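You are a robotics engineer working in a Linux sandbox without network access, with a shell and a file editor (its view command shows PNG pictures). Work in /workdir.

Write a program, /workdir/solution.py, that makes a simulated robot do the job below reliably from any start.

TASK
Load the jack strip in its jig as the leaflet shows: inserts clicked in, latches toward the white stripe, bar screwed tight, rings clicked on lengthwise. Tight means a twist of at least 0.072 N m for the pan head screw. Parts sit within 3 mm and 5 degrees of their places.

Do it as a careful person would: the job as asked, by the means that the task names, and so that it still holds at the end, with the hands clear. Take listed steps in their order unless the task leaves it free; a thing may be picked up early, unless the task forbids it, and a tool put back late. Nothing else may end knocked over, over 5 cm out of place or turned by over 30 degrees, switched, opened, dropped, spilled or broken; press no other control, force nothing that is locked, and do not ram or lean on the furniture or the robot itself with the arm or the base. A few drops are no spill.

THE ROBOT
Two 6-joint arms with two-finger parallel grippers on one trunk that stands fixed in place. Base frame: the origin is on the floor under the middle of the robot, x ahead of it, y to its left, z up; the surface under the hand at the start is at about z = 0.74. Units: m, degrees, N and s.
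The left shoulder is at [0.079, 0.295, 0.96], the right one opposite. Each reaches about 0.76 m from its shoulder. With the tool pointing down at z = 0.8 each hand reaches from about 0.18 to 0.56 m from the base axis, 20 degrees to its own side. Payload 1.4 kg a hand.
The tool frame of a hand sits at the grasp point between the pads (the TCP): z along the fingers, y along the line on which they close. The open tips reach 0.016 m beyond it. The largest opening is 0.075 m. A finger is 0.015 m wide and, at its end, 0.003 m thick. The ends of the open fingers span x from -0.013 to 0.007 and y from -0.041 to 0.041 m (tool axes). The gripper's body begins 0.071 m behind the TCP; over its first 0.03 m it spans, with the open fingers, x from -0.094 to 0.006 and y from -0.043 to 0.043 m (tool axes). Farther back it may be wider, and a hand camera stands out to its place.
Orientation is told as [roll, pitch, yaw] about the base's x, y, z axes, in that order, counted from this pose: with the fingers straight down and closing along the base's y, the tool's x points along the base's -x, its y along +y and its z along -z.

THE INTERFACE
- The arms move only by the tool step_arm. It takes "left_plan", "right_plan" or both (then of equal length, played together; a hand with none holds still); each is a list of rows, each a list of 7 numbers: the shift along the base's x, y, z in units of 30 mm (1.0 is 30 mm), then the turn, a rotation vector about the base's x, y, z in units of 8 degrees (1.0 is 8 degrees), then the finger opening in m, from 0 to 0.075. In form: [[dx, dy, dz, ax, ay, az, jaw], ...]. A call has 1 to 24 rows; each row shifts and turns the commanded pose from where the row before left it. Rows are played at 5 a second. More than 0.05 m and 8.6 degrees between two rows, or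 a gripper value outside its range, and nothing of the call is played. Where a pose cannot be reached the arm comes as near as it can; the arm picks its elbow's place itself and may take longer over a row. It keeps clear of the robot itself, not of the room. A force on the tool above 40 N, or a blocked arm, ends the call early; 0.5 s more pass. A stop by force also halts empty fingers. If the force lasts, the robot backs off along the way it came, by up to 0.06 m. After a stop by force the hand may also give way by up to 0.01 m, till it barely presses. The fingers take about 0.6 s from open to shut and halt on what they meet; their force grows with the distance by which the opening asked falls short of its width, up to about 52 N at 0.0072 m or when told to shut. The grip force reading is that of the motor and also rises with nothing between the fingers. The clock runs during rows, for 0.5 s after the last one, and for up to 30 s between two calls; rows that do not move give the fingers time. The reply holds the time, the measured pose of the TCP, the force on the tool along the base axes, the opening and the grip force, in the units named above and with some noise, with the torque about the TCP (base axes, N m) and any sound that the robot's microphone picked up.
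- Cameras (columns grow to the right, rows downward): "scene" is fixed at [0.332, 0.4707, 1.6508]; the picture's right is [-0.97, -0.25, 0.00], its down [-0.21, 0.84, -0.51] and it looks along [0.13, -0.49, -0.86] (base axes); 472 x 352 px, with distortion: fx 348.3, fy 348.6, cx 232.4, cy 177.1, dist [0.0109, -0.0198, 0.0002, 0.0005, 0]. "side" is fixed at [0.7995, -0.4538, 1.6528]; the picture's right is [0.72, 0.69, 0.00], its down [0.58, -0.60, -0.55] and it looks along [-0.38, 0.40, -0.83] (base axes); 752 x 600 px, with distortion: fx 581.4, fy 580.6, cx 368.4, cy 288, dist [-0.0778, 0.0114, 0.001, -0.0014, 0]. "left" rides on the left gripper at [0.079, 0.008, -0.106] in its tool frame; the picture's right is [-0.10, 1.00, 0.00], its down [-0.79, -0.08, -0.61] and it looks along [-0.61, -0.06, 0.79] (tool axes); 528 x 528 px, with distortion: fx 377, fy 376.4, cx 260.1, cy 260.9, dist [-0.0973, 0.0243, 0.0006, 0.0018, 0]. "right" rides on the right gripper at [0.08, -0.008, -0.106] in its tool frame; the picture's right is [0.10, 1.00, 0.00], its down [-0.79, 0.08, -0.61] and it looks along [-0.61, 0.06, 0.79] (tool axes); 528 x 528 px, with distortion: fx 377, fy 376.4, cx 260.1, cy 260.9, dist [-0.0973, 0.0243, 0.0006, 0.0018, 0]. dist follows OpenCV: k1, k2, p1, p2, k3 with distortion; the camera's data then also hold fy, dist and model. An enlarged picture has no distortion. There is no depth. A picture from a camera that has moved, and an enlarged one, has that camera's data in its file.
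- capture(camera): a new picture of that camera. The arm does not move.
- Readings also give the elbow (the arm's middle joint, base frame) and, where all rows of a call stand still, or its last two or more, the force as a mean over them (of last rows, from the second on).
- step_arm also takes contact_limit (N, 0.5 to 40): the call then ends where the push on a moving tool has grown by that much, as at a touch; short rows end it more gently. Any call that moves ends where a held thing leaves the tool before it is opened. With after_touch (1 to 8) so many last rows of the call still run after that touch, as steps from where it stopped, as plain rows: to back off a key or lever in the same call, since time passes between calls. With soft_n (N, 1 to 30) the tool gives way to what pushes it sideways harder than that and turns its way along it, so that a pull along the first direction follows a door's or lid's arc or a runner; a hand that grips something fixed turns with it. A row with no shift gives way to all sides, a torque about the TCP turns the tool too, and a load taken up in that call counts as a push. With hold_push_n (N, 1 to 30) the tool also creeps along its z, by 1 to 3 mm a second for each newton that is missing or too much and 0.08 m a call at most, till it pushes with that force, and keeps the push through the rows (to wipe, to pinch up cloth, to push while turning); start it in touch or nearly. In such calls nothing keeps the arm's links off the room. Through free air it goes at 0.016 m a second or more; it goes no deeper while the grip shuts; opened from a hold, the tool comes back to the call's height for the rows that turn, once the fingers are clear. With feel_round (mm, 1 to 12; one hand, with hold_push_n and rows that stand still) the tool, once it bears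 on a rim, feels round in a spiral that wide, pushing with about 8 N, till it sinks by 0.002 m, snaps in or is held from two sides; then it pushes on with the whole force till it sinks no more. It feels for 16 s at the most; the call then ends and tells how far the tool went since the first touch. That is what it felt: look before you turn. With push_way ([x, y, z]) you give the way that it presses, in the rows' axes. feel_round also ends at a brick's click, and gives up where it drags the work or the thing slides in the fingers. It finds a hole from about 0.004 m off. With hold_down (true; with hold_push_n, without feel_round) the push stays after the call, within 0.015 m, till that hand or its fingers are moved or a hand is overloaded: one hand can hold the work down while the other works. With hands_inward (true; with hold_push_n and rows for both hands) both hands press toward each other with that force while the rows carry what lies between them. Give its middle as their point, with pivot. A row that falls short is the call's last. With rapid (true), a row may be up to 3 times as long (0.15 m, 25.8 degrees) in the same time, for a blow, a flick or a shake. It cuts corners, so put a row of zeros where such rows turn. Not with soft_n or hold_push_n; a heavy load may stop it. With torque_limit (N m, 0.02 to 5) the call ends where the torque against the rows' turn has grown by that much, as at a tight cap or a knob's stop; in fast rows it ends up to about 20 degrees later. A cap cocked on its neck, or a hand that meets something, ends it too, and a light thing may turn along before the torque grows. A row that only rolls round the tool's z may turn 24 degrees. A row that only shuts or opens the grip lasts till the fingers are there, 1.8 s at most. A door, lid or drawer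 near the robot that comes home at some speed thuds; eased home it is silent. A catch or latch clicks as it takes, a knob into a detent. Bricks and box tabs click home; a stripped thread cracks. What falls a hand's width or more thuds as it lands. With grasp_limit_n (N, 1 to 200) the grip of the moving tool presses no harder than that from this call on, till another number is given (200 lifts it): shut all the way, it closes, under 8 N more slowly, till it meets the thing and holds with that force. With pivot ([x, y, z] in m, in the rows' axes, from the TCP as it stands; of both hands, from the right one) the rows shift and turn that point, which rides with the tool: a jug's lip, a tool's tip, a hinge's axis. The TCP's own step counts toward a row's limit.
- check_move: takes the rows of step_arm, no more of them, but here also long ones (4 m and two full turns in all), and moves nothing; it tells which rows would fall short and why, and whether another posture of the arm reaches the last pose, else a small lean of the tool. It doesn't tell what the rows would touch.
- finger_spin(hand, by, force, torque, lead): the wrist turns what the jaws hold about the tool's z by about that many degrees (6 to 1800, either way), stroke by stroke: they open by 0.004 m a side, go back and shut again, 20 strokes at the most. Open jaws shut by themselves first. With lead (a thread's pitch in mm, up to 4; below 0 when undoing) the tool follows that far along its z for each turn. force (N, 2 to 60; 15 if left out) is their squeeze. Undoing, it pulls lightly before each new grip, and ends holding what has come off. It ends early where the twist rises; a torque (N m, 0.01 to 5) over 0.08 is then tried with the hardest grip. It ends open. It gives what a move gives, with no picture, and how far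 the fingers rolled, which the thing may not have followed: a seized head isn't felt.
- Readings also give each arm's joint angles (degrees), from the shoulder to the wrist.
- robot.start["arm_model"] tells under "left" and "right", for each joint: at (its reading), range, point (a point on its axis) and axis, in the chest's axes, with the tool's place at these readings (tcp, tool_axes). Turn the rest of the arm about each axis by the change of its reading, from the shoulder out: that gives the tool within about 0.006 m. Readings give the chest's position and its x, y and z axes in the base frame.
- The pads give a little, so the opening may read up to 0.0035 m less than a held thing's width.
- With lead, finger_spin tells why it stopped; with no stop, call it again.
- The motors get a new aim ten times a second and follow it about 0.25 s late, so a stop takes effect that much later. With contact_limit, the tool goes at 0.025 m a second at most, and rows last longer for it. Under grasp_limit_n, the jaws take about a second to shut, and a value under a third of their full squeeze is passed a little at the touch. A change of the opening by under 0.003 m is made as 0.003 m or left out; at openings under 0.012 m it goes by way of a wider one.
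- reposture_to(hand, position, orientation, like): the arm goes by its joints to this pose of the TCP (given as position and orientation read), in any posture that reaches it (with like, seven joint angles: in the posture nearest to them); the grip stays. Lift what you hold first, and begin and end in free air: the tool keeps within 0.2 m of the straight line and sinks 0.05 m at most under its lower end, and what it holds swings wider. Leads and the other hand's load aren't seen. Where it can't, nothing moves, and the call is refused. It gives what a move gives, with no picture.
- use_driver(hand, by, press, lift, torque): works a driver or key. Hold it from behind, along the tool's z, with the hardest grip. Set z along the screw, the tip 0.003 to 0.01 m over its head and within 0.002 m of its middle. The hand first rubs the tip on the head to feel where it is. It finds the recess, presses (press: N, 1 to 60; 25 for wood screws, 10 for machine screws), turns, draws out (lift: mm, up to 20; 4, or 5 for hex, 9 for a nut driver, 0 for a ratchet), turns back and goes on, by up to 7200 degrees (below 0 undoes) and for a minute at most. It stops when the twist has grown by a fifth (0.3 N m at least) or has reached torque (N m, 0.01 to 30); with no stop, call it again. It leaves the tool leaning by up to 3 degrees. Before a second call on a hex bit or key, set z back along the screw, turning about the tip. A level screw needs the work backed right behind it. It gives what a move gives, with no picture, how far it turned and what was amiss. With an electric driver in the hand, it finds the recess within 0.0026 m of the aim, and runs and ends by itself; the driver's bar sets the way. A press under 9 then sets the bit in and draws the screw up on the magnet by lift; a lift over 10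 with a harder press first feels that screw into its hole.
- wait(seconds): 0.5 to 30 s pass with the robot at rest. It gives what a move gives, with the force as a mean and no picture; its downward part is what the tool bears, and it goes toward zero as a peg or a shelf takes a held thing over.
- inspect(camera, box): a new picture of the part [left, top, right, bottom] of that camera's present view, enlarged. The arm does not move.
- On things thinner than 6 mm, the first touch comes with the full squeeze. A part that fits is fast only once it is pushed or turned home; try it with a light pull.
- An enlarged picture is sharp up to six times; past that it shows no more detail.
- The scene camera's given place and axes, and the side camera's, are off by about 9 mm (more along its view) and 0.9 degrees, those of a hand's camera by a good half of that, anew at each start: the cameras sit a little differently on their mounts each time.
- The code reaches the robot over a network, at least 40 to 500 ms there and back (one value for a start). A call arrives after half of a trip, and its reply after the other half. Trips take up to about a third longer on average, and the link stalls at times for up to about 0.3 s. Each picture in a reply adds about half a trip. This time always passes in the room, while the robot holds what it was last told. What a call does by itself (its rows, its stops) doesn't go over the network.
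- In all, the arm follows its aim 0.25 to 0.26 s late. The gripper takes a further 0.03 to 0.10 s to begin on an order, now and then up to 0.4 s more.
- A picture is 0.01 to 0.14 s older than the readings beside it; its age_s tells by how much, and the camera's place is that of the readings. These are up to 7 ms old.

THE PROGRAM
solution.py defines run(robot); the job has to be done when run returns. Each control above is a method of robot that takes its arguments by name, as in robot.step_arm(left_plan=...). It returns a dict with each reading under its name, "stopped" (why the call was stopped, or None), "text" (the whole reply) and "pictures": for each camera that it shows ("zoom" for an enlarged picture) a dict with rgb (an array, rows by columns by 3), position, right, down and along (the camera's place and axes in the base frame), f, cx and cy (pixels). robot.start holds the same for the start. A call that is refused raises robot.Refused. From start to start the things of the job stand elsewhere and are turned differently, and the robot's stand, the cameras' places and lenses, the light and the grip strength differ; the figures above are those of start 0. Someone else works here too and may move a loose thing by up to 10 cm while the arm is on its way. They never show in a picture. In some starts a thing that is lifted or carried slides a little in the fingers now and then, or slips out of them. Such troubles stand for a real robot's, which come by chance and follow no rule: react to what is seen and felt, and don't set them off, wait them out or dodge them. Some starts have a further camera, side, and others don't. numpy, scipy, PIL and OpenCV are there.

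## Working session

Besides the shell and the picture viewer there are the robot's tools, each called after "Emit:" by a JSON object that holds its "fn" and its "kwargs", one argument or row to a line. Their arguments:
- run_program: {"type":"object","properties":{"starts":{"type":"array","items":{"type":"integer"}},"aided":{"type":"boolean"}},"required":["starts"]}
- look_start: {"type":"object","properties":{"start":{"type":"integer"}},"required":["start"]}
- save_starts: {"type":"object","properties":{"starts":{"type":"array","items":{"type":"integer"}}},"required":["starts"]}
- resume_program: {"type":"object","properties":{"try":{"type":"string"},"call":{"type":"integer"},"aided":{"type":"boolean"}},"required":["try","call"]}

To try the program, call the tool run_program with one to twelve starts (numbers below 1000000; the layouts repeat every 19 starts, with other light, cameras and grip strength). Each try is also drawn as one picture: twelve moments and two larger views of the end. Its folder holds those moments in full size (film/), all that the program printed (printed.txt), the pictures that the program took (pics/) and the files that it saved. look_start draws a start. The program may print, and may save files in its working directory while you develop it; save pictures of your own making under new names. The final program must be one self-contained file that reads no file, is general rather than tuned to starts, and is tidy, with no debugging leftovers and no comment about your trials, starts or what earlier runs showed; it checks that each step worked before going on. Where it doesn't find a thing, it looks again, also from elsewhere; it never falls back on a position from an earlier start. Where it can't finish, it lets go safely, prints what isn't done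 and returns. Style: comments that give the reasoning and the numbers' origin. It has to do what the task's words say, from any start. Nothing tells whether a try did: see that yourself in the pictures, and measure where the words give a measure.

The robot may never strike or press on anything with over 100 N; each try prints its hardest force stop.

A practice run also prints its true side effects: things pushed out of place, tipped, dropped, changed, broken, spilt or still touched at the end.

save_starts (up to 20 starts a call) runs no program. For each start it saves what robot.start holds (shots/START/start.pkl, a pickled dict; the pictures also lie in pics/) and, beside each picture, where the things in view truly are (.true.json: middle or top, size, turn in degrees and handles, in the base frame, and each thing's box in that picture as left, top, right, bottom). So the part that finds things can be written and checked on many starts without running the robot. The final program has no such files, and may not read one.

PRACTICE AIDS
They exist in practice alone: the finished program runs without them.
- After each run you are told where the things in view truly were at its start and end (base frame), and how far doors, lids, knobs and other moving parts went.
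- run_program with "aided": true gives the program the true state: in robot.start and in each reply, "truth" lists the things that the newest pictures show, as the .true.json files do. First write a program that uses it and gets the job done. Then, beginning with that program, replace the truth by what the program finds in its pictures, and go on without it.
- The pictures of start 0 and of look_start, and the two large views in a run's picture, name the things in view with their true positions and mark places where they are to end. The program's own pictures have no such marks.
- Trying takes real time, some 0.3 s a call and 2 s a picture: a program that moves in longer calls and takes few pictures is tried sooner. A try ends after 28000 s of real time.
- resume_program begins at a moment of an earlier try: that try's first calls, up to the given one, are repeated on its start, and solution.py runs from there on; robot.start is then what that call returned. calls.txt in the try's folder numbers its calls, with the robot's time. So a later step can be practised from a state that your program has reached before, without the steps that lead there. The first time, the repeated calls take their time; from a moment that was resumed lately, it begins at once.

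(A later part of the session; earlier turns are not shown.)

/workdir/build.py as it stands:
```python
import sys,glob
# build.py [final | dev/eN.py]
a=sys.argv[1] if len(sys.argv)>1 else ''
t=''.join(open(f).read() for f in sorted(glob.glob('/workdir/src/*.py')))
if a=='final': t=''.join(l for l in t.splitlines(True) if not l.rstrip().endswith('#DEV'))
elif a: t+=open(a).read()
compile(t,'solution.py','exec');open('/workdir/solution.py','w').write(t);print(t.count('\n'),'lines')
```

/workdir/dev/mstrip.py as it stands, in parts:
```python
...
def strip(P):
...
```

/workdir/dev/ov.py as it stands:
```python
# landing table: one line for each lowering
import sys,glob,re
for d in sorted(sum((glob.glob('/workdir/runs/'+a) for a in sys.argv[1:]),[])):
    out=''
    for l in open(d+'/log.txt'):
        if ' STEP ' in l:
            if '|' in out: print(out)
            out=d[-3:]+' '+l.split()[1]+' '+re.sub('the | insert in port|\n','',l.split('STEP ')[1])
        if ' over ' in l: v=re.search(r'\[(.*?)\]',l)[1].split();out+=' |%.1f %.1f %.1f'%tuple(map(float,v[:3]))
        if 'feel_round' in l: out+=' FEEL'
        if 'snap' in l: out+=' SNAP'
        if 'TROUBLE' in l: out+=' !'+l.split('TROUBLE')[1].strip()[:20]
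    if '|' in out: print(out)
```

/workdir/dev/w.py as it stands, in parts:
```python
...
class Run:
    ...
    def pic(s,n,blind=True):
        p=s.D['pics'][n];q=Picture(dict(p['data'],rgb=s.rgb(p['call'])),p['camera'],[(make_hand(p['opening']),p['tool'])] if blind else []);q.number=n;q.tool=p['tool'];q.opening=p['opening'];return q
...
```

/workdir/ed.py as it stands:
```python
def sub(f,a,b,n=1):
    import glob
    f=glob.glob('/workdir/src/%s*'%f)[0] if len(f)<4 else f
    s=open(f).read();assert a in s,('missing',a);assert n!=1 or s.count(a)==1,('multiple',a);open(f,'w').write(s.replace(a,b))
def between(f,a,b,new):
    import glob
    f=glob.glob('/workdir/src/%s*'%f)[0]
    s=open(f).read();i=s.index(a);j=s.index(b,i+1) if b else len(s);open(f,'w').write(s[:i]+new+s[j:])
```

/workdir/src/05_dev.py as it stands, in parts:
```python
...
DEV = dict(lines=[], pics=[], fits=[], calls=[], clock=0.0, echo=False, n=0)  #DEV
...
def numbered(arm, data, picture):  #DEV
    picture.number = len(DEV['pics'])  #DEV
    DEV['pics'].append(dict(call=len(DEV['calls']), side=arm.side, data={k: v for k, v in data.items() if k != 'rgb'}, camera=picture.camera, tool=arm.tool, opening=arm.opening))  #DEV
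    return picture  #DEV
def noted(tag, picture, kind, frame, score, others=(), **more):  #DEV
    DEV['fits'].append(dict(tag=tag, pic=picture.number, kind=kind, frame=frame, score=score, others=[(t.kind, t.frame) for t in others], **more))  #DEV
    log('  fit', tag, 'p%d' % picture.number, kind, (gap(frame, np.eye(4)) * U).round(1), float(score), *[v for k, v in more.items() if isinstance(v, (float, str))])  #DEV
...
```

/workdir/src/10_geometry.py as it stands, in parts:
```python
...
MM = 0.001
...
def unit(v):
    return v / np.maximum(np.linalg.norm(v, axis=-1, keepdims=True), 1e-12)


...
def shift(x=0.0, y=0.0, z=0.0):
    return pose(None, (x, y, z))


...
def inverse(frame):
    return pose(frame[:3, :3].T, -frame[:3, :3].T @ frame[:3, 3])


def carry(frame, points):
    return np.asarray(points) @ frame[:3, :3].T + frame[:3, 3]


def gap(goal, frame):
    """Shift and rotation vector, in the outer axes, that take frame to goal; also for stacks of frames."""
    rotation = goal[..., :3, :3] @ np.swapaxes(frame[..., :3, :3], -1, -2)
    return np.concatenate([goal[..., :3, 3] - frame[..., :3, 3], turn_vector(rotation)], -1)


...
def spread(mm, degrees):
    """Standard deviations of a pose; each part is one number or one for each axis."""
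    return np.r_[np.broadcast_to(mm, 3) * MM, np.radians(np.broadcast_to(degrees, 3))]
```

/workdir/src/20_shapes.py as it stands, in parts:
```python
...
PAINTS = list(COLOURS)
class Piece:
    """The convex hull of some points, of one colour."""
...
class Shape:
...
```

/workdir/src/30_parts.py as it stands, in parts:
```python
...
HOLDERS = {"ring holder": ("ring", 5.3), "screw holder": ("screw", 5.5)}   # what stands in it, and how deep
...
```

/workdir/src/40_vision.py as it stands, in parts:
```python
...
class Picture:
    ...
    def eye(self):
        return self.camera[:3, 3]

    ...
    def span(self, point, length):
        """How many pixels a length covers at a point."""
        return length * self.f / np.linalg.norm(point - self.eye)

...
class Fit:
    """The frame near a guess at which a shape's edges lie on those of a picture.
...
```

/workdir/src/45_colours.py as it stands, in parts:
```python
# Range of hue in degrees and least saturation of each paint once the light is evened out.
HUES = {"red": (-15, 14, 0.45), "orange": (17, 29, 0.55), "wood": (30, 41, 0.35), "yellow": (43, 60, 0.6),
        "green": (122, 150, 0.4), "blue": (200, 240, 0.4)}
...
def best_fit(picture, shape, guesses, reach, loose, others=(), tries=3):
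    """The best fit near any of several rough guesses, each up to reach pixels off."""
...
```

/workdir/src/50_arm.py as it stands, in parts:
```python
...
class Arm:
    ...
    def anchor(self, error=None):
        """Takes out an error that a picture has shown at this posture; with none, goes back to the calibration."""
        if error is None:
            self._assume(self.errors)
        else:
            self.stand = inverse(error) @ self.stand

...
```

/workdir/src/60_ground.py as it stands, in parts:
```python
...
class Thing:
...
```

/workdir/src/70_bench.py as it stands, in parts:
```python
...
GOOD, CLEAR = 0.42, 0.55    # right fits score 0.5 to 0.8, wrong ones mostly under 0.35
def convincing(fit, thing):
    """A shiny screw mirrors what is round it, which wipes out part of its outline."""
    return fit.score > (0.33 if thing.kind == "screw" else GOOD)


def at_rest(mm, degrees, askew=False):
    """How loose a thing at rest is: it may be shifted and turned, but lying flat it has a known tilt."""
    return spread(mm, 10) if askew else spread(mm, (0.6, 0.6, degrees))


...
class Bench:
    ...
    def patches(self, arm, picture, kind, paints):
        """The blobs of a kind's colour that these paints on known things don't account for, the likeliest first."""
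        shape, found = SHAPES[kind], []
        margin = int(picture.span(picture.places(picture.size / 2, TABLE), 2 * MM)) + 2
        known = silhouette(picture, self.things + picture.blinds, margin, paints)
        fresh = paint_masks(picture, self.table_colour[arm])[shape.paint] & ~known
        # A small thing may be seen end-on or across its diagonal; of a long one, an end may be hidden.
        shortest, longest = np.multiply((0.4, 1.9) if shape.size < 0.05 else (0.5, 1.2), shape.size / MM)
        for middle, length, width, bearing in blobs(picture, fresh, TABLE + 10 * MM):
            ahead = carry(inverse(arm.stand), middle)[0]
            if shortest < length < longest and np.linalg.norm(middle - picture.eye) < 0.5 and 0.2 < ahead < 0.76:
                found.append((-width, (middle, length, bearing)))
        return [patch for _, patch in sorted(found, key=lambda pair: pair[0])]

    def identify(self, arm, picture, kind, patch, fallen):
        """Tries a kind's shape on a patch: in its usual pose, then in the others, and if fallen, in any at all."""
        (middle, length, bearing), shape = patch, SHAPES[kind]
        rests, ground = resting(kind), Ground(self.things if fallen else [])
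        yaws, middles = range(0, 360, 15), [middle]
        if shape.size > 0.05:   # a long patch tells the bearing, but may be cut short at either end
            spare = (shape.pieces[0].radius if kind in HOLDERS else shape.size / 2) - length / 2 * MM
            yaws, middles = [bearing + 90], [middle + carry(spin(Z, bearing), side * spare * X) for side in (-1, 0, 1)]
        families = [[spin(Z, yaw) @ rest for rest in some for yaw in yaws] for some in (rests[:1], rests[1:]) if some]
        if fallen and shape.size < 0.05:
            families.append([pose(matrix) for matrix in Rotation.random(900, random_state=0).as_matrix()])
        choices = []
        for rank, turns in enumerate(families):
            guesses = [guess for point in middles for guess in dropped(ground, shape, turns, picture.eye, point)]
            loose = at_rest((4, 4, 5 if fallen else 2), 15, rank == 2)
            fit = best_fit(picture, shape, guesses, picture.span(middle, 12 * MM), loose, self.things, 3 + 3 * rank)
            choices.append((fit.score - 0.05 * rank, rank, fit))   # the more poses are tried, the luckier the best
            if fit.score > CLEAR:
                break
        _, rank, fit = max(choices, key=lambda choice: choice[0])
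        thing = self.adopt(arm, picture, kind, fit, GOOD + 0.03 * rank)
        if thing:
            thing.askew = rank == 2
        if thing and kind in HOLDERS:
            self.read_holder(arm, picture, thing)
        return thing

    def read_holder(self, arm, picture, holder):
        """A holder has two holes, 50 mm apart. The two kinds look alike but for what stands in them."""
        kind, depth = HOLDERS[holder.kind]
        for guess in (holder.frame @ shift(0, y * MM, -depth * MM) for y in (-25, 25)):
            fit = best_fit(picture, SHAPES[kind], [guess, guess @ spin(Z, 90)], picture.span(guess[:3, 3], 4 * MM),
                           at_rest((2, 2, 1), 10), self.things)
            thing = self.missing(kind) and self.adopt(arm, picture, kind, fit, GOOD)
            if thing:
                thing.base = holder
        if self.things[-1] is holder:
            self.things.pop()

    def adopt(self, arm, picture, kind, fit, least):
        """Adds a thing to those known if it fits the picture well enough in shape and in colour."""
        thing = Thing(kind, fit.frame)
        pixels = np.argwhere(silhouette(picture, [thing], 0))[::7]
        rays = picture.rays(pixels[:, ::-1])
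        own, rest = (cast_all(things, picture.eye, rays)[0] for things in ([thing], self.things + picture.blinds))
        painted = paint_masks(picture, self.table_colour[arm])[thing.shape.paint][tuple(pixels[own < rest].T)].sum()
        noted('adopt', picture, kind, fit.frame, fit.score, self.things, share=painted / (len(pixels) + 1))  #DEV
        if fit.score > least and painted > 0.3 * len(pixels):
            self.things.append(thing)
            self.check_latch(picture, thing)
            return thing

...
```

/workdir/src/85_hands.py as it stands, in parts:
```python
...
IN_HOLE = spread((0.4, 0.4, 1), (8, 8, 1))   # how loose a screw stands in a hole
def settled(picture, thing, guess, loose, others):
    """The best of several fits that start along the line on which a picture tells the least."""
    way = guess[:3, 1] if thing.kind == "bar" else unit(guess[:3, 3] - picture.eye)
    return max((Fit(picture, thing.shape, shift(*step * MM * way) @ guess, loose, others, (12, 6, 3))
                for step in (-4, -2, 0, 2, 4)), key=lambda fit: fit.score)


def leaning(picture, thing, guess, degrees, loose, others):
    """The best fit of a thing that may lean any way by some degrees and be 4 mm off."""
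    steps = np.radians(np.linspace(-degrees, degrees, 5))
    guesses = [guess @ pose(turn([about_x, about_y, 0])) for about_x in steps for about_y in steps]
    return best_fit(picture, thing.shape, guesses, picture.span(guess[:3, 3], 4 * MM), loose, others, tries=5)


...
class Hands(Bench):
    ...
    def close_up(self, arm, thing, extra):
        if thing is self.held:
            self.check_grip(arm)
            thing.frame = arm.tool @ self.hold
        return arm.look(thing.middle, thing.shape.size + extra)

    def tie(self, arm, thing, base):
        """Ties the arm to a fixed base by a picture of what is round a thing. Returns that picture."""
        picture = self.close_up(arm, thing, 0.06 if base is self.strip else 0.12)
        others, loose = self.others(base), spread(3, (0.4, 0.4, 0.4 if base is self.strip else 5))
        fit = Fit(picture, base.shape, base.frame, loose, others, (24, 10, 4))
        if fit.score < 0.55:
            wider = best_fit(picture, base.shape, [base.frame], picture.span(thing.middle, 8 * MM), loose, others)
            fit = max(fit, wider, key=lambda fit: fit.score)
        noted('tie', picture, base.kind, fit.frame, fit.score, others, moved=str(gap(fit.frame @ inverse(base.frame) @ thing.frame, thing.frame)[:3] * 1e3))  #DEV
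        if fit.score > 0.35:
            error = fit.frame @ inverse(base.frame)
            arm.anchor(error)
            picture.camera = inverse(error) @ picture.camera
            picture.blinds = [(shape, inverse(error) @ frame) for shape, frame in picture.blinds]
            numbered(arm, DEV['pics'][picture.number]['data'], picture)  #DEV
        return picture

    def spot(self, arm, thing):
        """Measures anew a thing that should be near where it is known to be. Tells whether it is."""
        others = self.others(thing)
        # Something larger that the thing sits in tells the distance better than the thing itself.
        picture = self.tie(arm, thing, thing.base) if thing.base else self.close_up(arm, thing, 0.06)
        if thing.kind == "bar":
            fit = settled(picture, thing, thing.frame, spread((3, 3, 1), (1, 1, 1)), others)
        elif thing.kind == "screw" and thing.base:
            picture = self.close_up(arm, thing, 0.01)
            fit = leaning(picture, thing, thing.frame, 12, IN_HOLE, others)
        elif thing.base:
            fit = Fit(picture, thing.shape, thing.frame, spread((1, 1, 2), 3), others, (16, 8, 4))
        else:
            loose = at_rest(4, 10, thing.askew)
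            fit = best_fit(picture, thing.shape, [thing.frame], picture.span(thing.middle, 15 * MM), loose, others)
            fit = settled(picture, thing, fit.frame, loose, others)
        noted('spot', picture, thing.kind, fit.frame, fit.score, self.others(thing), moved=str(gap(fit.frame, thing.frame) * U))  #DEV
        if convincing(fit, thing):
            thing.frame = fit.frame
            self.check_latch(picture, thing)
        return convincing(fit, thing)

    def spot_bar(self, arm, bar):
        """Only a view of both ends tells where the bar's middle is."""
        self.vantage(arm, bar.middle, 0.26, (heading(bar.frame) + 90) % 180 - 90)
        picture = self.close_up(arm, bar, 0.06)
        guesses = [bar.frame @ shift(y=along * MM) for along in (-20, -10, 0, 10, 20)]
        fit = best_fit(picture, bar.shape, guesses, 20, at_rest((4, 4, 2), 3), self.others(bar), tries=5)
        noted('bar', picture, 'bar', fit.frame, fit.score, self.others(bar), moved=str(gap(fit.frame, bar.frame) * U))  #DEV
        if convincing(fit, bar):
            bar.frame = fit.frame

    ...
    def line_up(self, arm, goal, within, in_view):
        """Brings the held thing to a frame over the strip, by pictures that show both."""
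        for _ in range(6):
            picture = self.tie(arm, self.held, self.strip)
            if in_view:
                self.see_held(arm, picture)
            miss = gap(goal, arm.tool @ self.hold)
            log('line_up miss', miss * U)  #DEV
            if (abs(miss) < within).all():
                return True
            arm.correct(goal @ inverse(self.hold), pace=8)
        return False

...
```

View /workdir/pics/m.png

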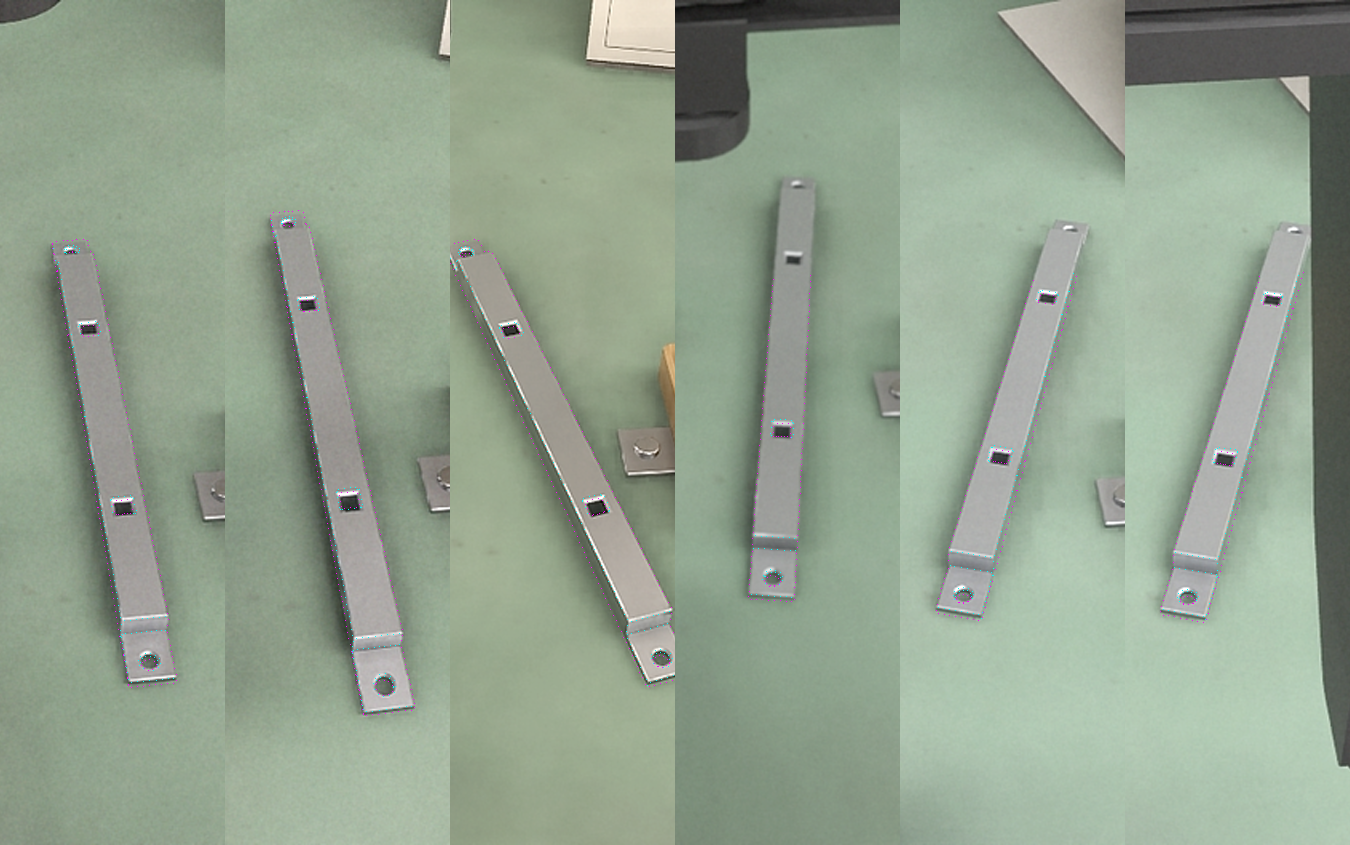

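```bash
cd /workdir && python3 - <<'E'
from ed import *
sub('70','''            loose = at_rest((4, 4, 5 if fallen else 2), 15, rank == 2)
''','''            loose = at_rest(5, 15, rank == 2)
''')
sub('70','''            if fit.score > CLEAR:
                break
''','''            # Steel stands out so little that the bar never fits clearly.
            if fit.score > (GOOD if kind == "bar" else CLEAR) or (fit.score < GOOD and not fallen):
                break
''')
sub('70','''        if fit.score > least and painted > 0.3 * len(pixels):''','''        twice = any(np.linalg.norm(other.middle - thing.middle) < 0.45 * thing.shape.size
                    for other in self.things if other.kind == kind)
        if fit.score > least and painted > 0.3 * len(pixels) and not twice:''')
sub('70','np.linalg.norm(middle - picture.eye) < 0.5 and','np.linalg.norm(middle - picture.eye) < 0.45 and')
sub('70','at_rest((2, 2, 1), 10), self.things)','at_rest(1, 10), self.things)')
sub('85','at_rest((4, 4, 2), 3)','at_rest(4, 3)')
sub('45','"yellow": (43, 60, 0.6)','"yellow": (43, 66, 0.55)')
between('85','    def tie(self','    def spot(self','''    def tie(self, arm, thing):
        """Ties the arm to the strip by a picture of what is round a thing. Returns that picture."""
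        picture, shape = self.close_up(arm, thing, 0.06), self.strip.shape
        others, loose = self.others(self.strip), spread(3, 0.4)
        fit = Fit(picture, shape, np.eye(4), loose, others, (24, 10, 4))
        if fit.score < CLEAR:
            wider = best_fit(picture, shape, [np.eye(4)], picture.span(thing.middle, 8 * MM), loose, others)
            fit = max(fit, wider, key=lambda fit: fit.score)
        noted('tie', picture, 'strip', fit.frame, fit.score, others, moved=str(gap(fit.frame @ thing.frame, thing.frame)[:3] * 1e3))  #DEV
        if fit.score > 0.35:
            arm.anchor(fit.frame)
            picture.camera = inverse(fit.frame) @ picture.camera
            picture.blinds = [(shape, inverse(fit.frame) @ frame) for shape, frame in picture.blinds]
            numbered(arm, DEV['pics'][picture.number]['data'], picture)  #DEV
        return picture

    def spot_holder(self, arm, holder):
        """Measures a holder and what stands in it as one: together they tell their distance much better."""
        group = [thing for thing in self.things if holder in (thing, thing.base)]
        whole = copy.copy(holder)
        whole.shape = Shape([Piece(carry(inverse(holder.frame) @ frame, piece.points) / MM, PAINTS[piece.paint])
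                             for shape, frame in group for piece in shape.pieces])
        picture, others = self.close_up(arm, holder, 0.01), self.others(*group)
        guesses = [shift(*step * MM * unit(holder.middle - picture.eye)) @ holder.frame for step in range(-12, 13, 6)]
        fit = best_fit(picture, whole.shape, guesses, picture.span(holder.middle, 12 * MM), at_rest(6, 3), others)
        fit = settled(picture, whole, fit.frame, at_rest(4, 3), others)
        noted('holder', picture, holder.kind, fit.frame, fit.score, others, moved=str(gap(fit.frame, holder.frame) * U))  #DEV
        if convincing(fit, holder):
            change = fit.frame @ inverse(holder.frame)
            for thing in group:
                thing.frame = change @ thing.frame

''')
between('85','''        # Something larger that the thing sits in''','''        if thing.kind == "bar":
            fit = settled''','''        if thing.base not in (None, self.strip):
            self.spot_holder(arm, thing.base)
        picture = self.tie(arm, thing) if thing.base is self.strip else None
        if picture is None or thing.kind == "screw":
            picture = self.close_up(arm, thing, 0.01 if thing.base else min(2 * thing.shape.size, 0.06))
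''')
sub('85','''            picture = self.close_up(arm, thing, 0.01)
            fit = leaning(picture, thing, thing.frame, 12, IN_HOLE, others)
''','''            fit = leaning(picture, thing, thing.frame, 12, IN_HOLE, others)
''')
sub('85','spread((1, 1, 2), 3), others, (16, 8, 4))','spread(0.7, 2), others, (16, 8, 4))')
sub('85','self.tie(arm, self.held, self.strip)','self.tie(arm, self.held)',2)
E
cd dev; cat > t8.py <<'E'
from w import *
for r,n,kind in (('018_start34',696,'ring'),('018_start34',710,'ring'),('018_start34',365,'screw'),('018_start33',297,'screw')):
    R=Run(r);p=R.pic(n);H=Hands.__new__(Hands);H.strip=Thing('strip',np.eye(4));H.held=None
    for e in ((0,0,0),(-12,-1,2),(-4,-3,-4)):
        h=Thing(kind+' holder',shift(*np.add((95,-270,-18) if kind=='ring' else (92,336,-13),e)*MM));H.things=[H.strip,h]
        for y in(-25,25):
            t=Thing(kind,h.frame@shift(0,y*MM,-HOLDERS[h.kind][1]*MM));t.base=h;H.things.append(t)
        H.close_up=lambda *a:p;t=time.time();H.spot_holder(None,h);print(DEV['lines'][-1][16:100],'%.1fs'%(time.time()-t))
E
python3 t8.py; python3 sv.py 018_start33 018_start34 | cut -c1-1200
```

```text
holder p696 ring holder [  96.3 -269.8  -21.    -0.6   -0.9   -0.5] 0.68 [ 1.35  0.1 0.7s
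holder p696 ring holder [  96.4 -269.8  -21.    -0.6   -0.9   -0.5] 0.68 [13.38  1.1 0.7s
holder p696 ring holder [  96.4 -269.8  -21.1   -0.6   -0.9   -0.5] 0.68 [ 5.45  3.1 0.7s
holder p710 ring holder [  96.5 -268.9  -21.7   -0.    -0.9    0.3] 0.69 [ 1.5   1.0 0.7s
holder p710 ring holder [  96.5 -268.9  -21.7   -0.    -0.9    0.3] 0.69 [13.5   2.0 0.7s
holder p710 ring holder [  96.5 -268.9  -21.7   -0.    -0.9    0.3] 0.69 [ 5.5   4.0 0.7s
holder p365 screw holder [ 95.3 334.9 -13.5  -0.4   0.3   0.1] 0.55 [ 3.27 -1.06 -0. 0.5s
holder p365 screw holder [ 95.3 334.9 -13.3  -0.4   0.2   0.1] 0.55 [15.29 -0.06 -2. 0.4s
holder p365 screw holder [ 95.3 334.9 -13.5  -0.4   0.3   0.1] 0.55 [ 7.27  1.94  3. 0.5s
holder p297 screw holder [ 91.7 334.9 -14.9  -0.5   0.5   0.1] 0.59 [-0.27 -1.14 -1. 0.5s
holder p297 screw holder [ 91.7 334.9 -14.9  -0.5   0.5   0.1] 0.59 [11.73 -0.14 -3. 0.4s
holder p297 screw holder [ 91.7 334.9 -14.9  -0.5   0.5   0.1] 0.59 [ 3.73  1.86  2. 0.5s
018_start33 17 19s
p15 blue -146.5 -168.4 -32.2 0.74 0.63; p16 green 14.1 -250.1 -32. 0.64 0.83; p17 green -32.2 -383.4 -30.3 0.65 0.66; p18 yellow -139.9 -103.9 -32.7 0.75 0.66; p20 white -81.5 -260.9 -31.4 0.76 0.65; p22 yellow 42.3 -338.7 -30.6 0.72 0.65; p-21 ring holder 94.2 -271.5 -26.2 0.51 0.52; p-21 ring 93.5 -246.8 -31.9 0.54 0.91; p-21 ring 93.4 -297.8 -31.9 0.54 0.92; p-21 white 26.1 -464.4 -28.4 0.13 0.49; p-24 white 103.8 -432.3 -32.6 0.12 0.07; p-27 white 21.4 -466.9 -24.7 0.13 0.57; p30 blue -123.5 285.4 -32.5 0.68 0.59; p32 bar 17.6 204.6 -34. 0.57 0.72; p33 white -25.5 161.9 -16. 0.20 0.39; p35 blue -70.1 331.7 -30.4 0.66 0.55; p-34 red 31.3 265.4 -27.6 0.30 0.48; p-34 screw holder -49.3 97.7 -12.3 0.00 0.25; p-34 white 34.2 267. -29.9 0.24 0.27; p36 white 79.8 276.8 -23.5 0.22 0.57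; p38 white 30. 351.2 -30.2 0.71 0.66; p-39 red 37. 266.6 -31. 0.38 0.52; p40 screw holder 89.6 337.2 -13.9 0.70 0.68; p40 screw 89.6 362.1 -19.6 0.57 0.50; p40 screw 89.5 312.2 -19.4 0.58 0.57; p-41 red 38.5 259.7 -23.4 0.36 0.40; p-42 red 35.4 266. -33.3 0.22 0.20; p-43 red 34.3 265.3 -32.3 0.35 0.54
018_start34 18 22s
p15 blue -121.9 -157.5 -32.8 0.77 0.66; p-14 green -154.5 -277.8 -28.1 0.39 0.72; p17 green -152.3 -277.8 -32.9 0.71 0.77; p18 yellow -44.6 -194.7 -32.8 0.74 0.60; p19 yellow -76.4 -366.8 -29.1 0.67 0.24; p-22 green 29.2 -301.3 -29.8 0.39 0.76; p23 yellow -74.8 -368.9 -29.8 0.69 0.43; p-22 ring holder 92.9 -272.8 -24.3 0.49 0.54; p-22 ring 91.9 -247.3 -30.2 0.53 0.86; p-22 ring 92.2 -297.7 -30.1 0.54 0.89; p-22 white 37.6 -200.7 -27.4 0.42 0.65; p24 white 95.2 -405.9 -29.6 0.17 0.50; p-25 green 33.1 -301.8 -31. 0.41 0.78; p-27 green 30.9 -301.4 -31.9 0.45 0.71; p-27 white 101.9 -411.3 -32.3 0.13 0.46; p31 blue -146.3 267.1 -31.4 0.69 0.58; p32 red -42.1 271.2 -32.4 0.76 0.70; p-35 blue -4. 340.1 -31.9 0.47 0.66; p-35 bar 64.7 195.2 -34.5 0.49 0.93; p37 white 10.6 379.7 -29.3 0.69 0.70; p39 screw holder 92.3 336.9 -13.4 0.71 0.69; p39 screw 92.4 361.7 -19. 0.60 0.53; p39 screw 92.2 311.8 -18.9 0.58 0.53
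```

```bash
cd /workdir && python3 - <<'E'
from ed import *
sub('70','np.linalg.norm(middle - picture.eye) < 0.45 and','np.linalg.norm(middle - picture.eye) < 0.47 and')
E
python3 build.py && python3 -c "import solution" && grep -n "LENGTHS\|on_table\|\"holder\"" solution.py; python3 - <<'E'
# crude undefined-name check
import ast,builtins
t=ast.parse(open('/workdir/solution.py').read());d=set(dir(builtins))
for n in ast.walk(t):
    if isinstance(n,(ast.FunctionDef,ast.ClassDef)): d.add(n.name)
    if isinstance(n,ast.Name) and isinstance(n.ctx,ast.Store): d.add(n.id)
    if isinstance(n,ast.arg): d.add(n.arg)
    if isinstance(n,ast.alias): d.add((n.asname or n.name))
    if isinstance(n,ast.ExceptHandler): d.add(n.name)
    if isinstance(n,ast.Attribute) and isinstance(n.ctx,ast.Store): d.add(n.attr)
print({n.id for n in ast.walk(t) if isinstance(n,ast.Name)}-d, {n.attr for n in ast.walk(t) if isinstance(n,ast.Attribute) and isinstance(n.value,ast.Name) and n.value.id in('self','arm','job','thing')}-d)
E
```

```text
1964 lines
set() set()
```

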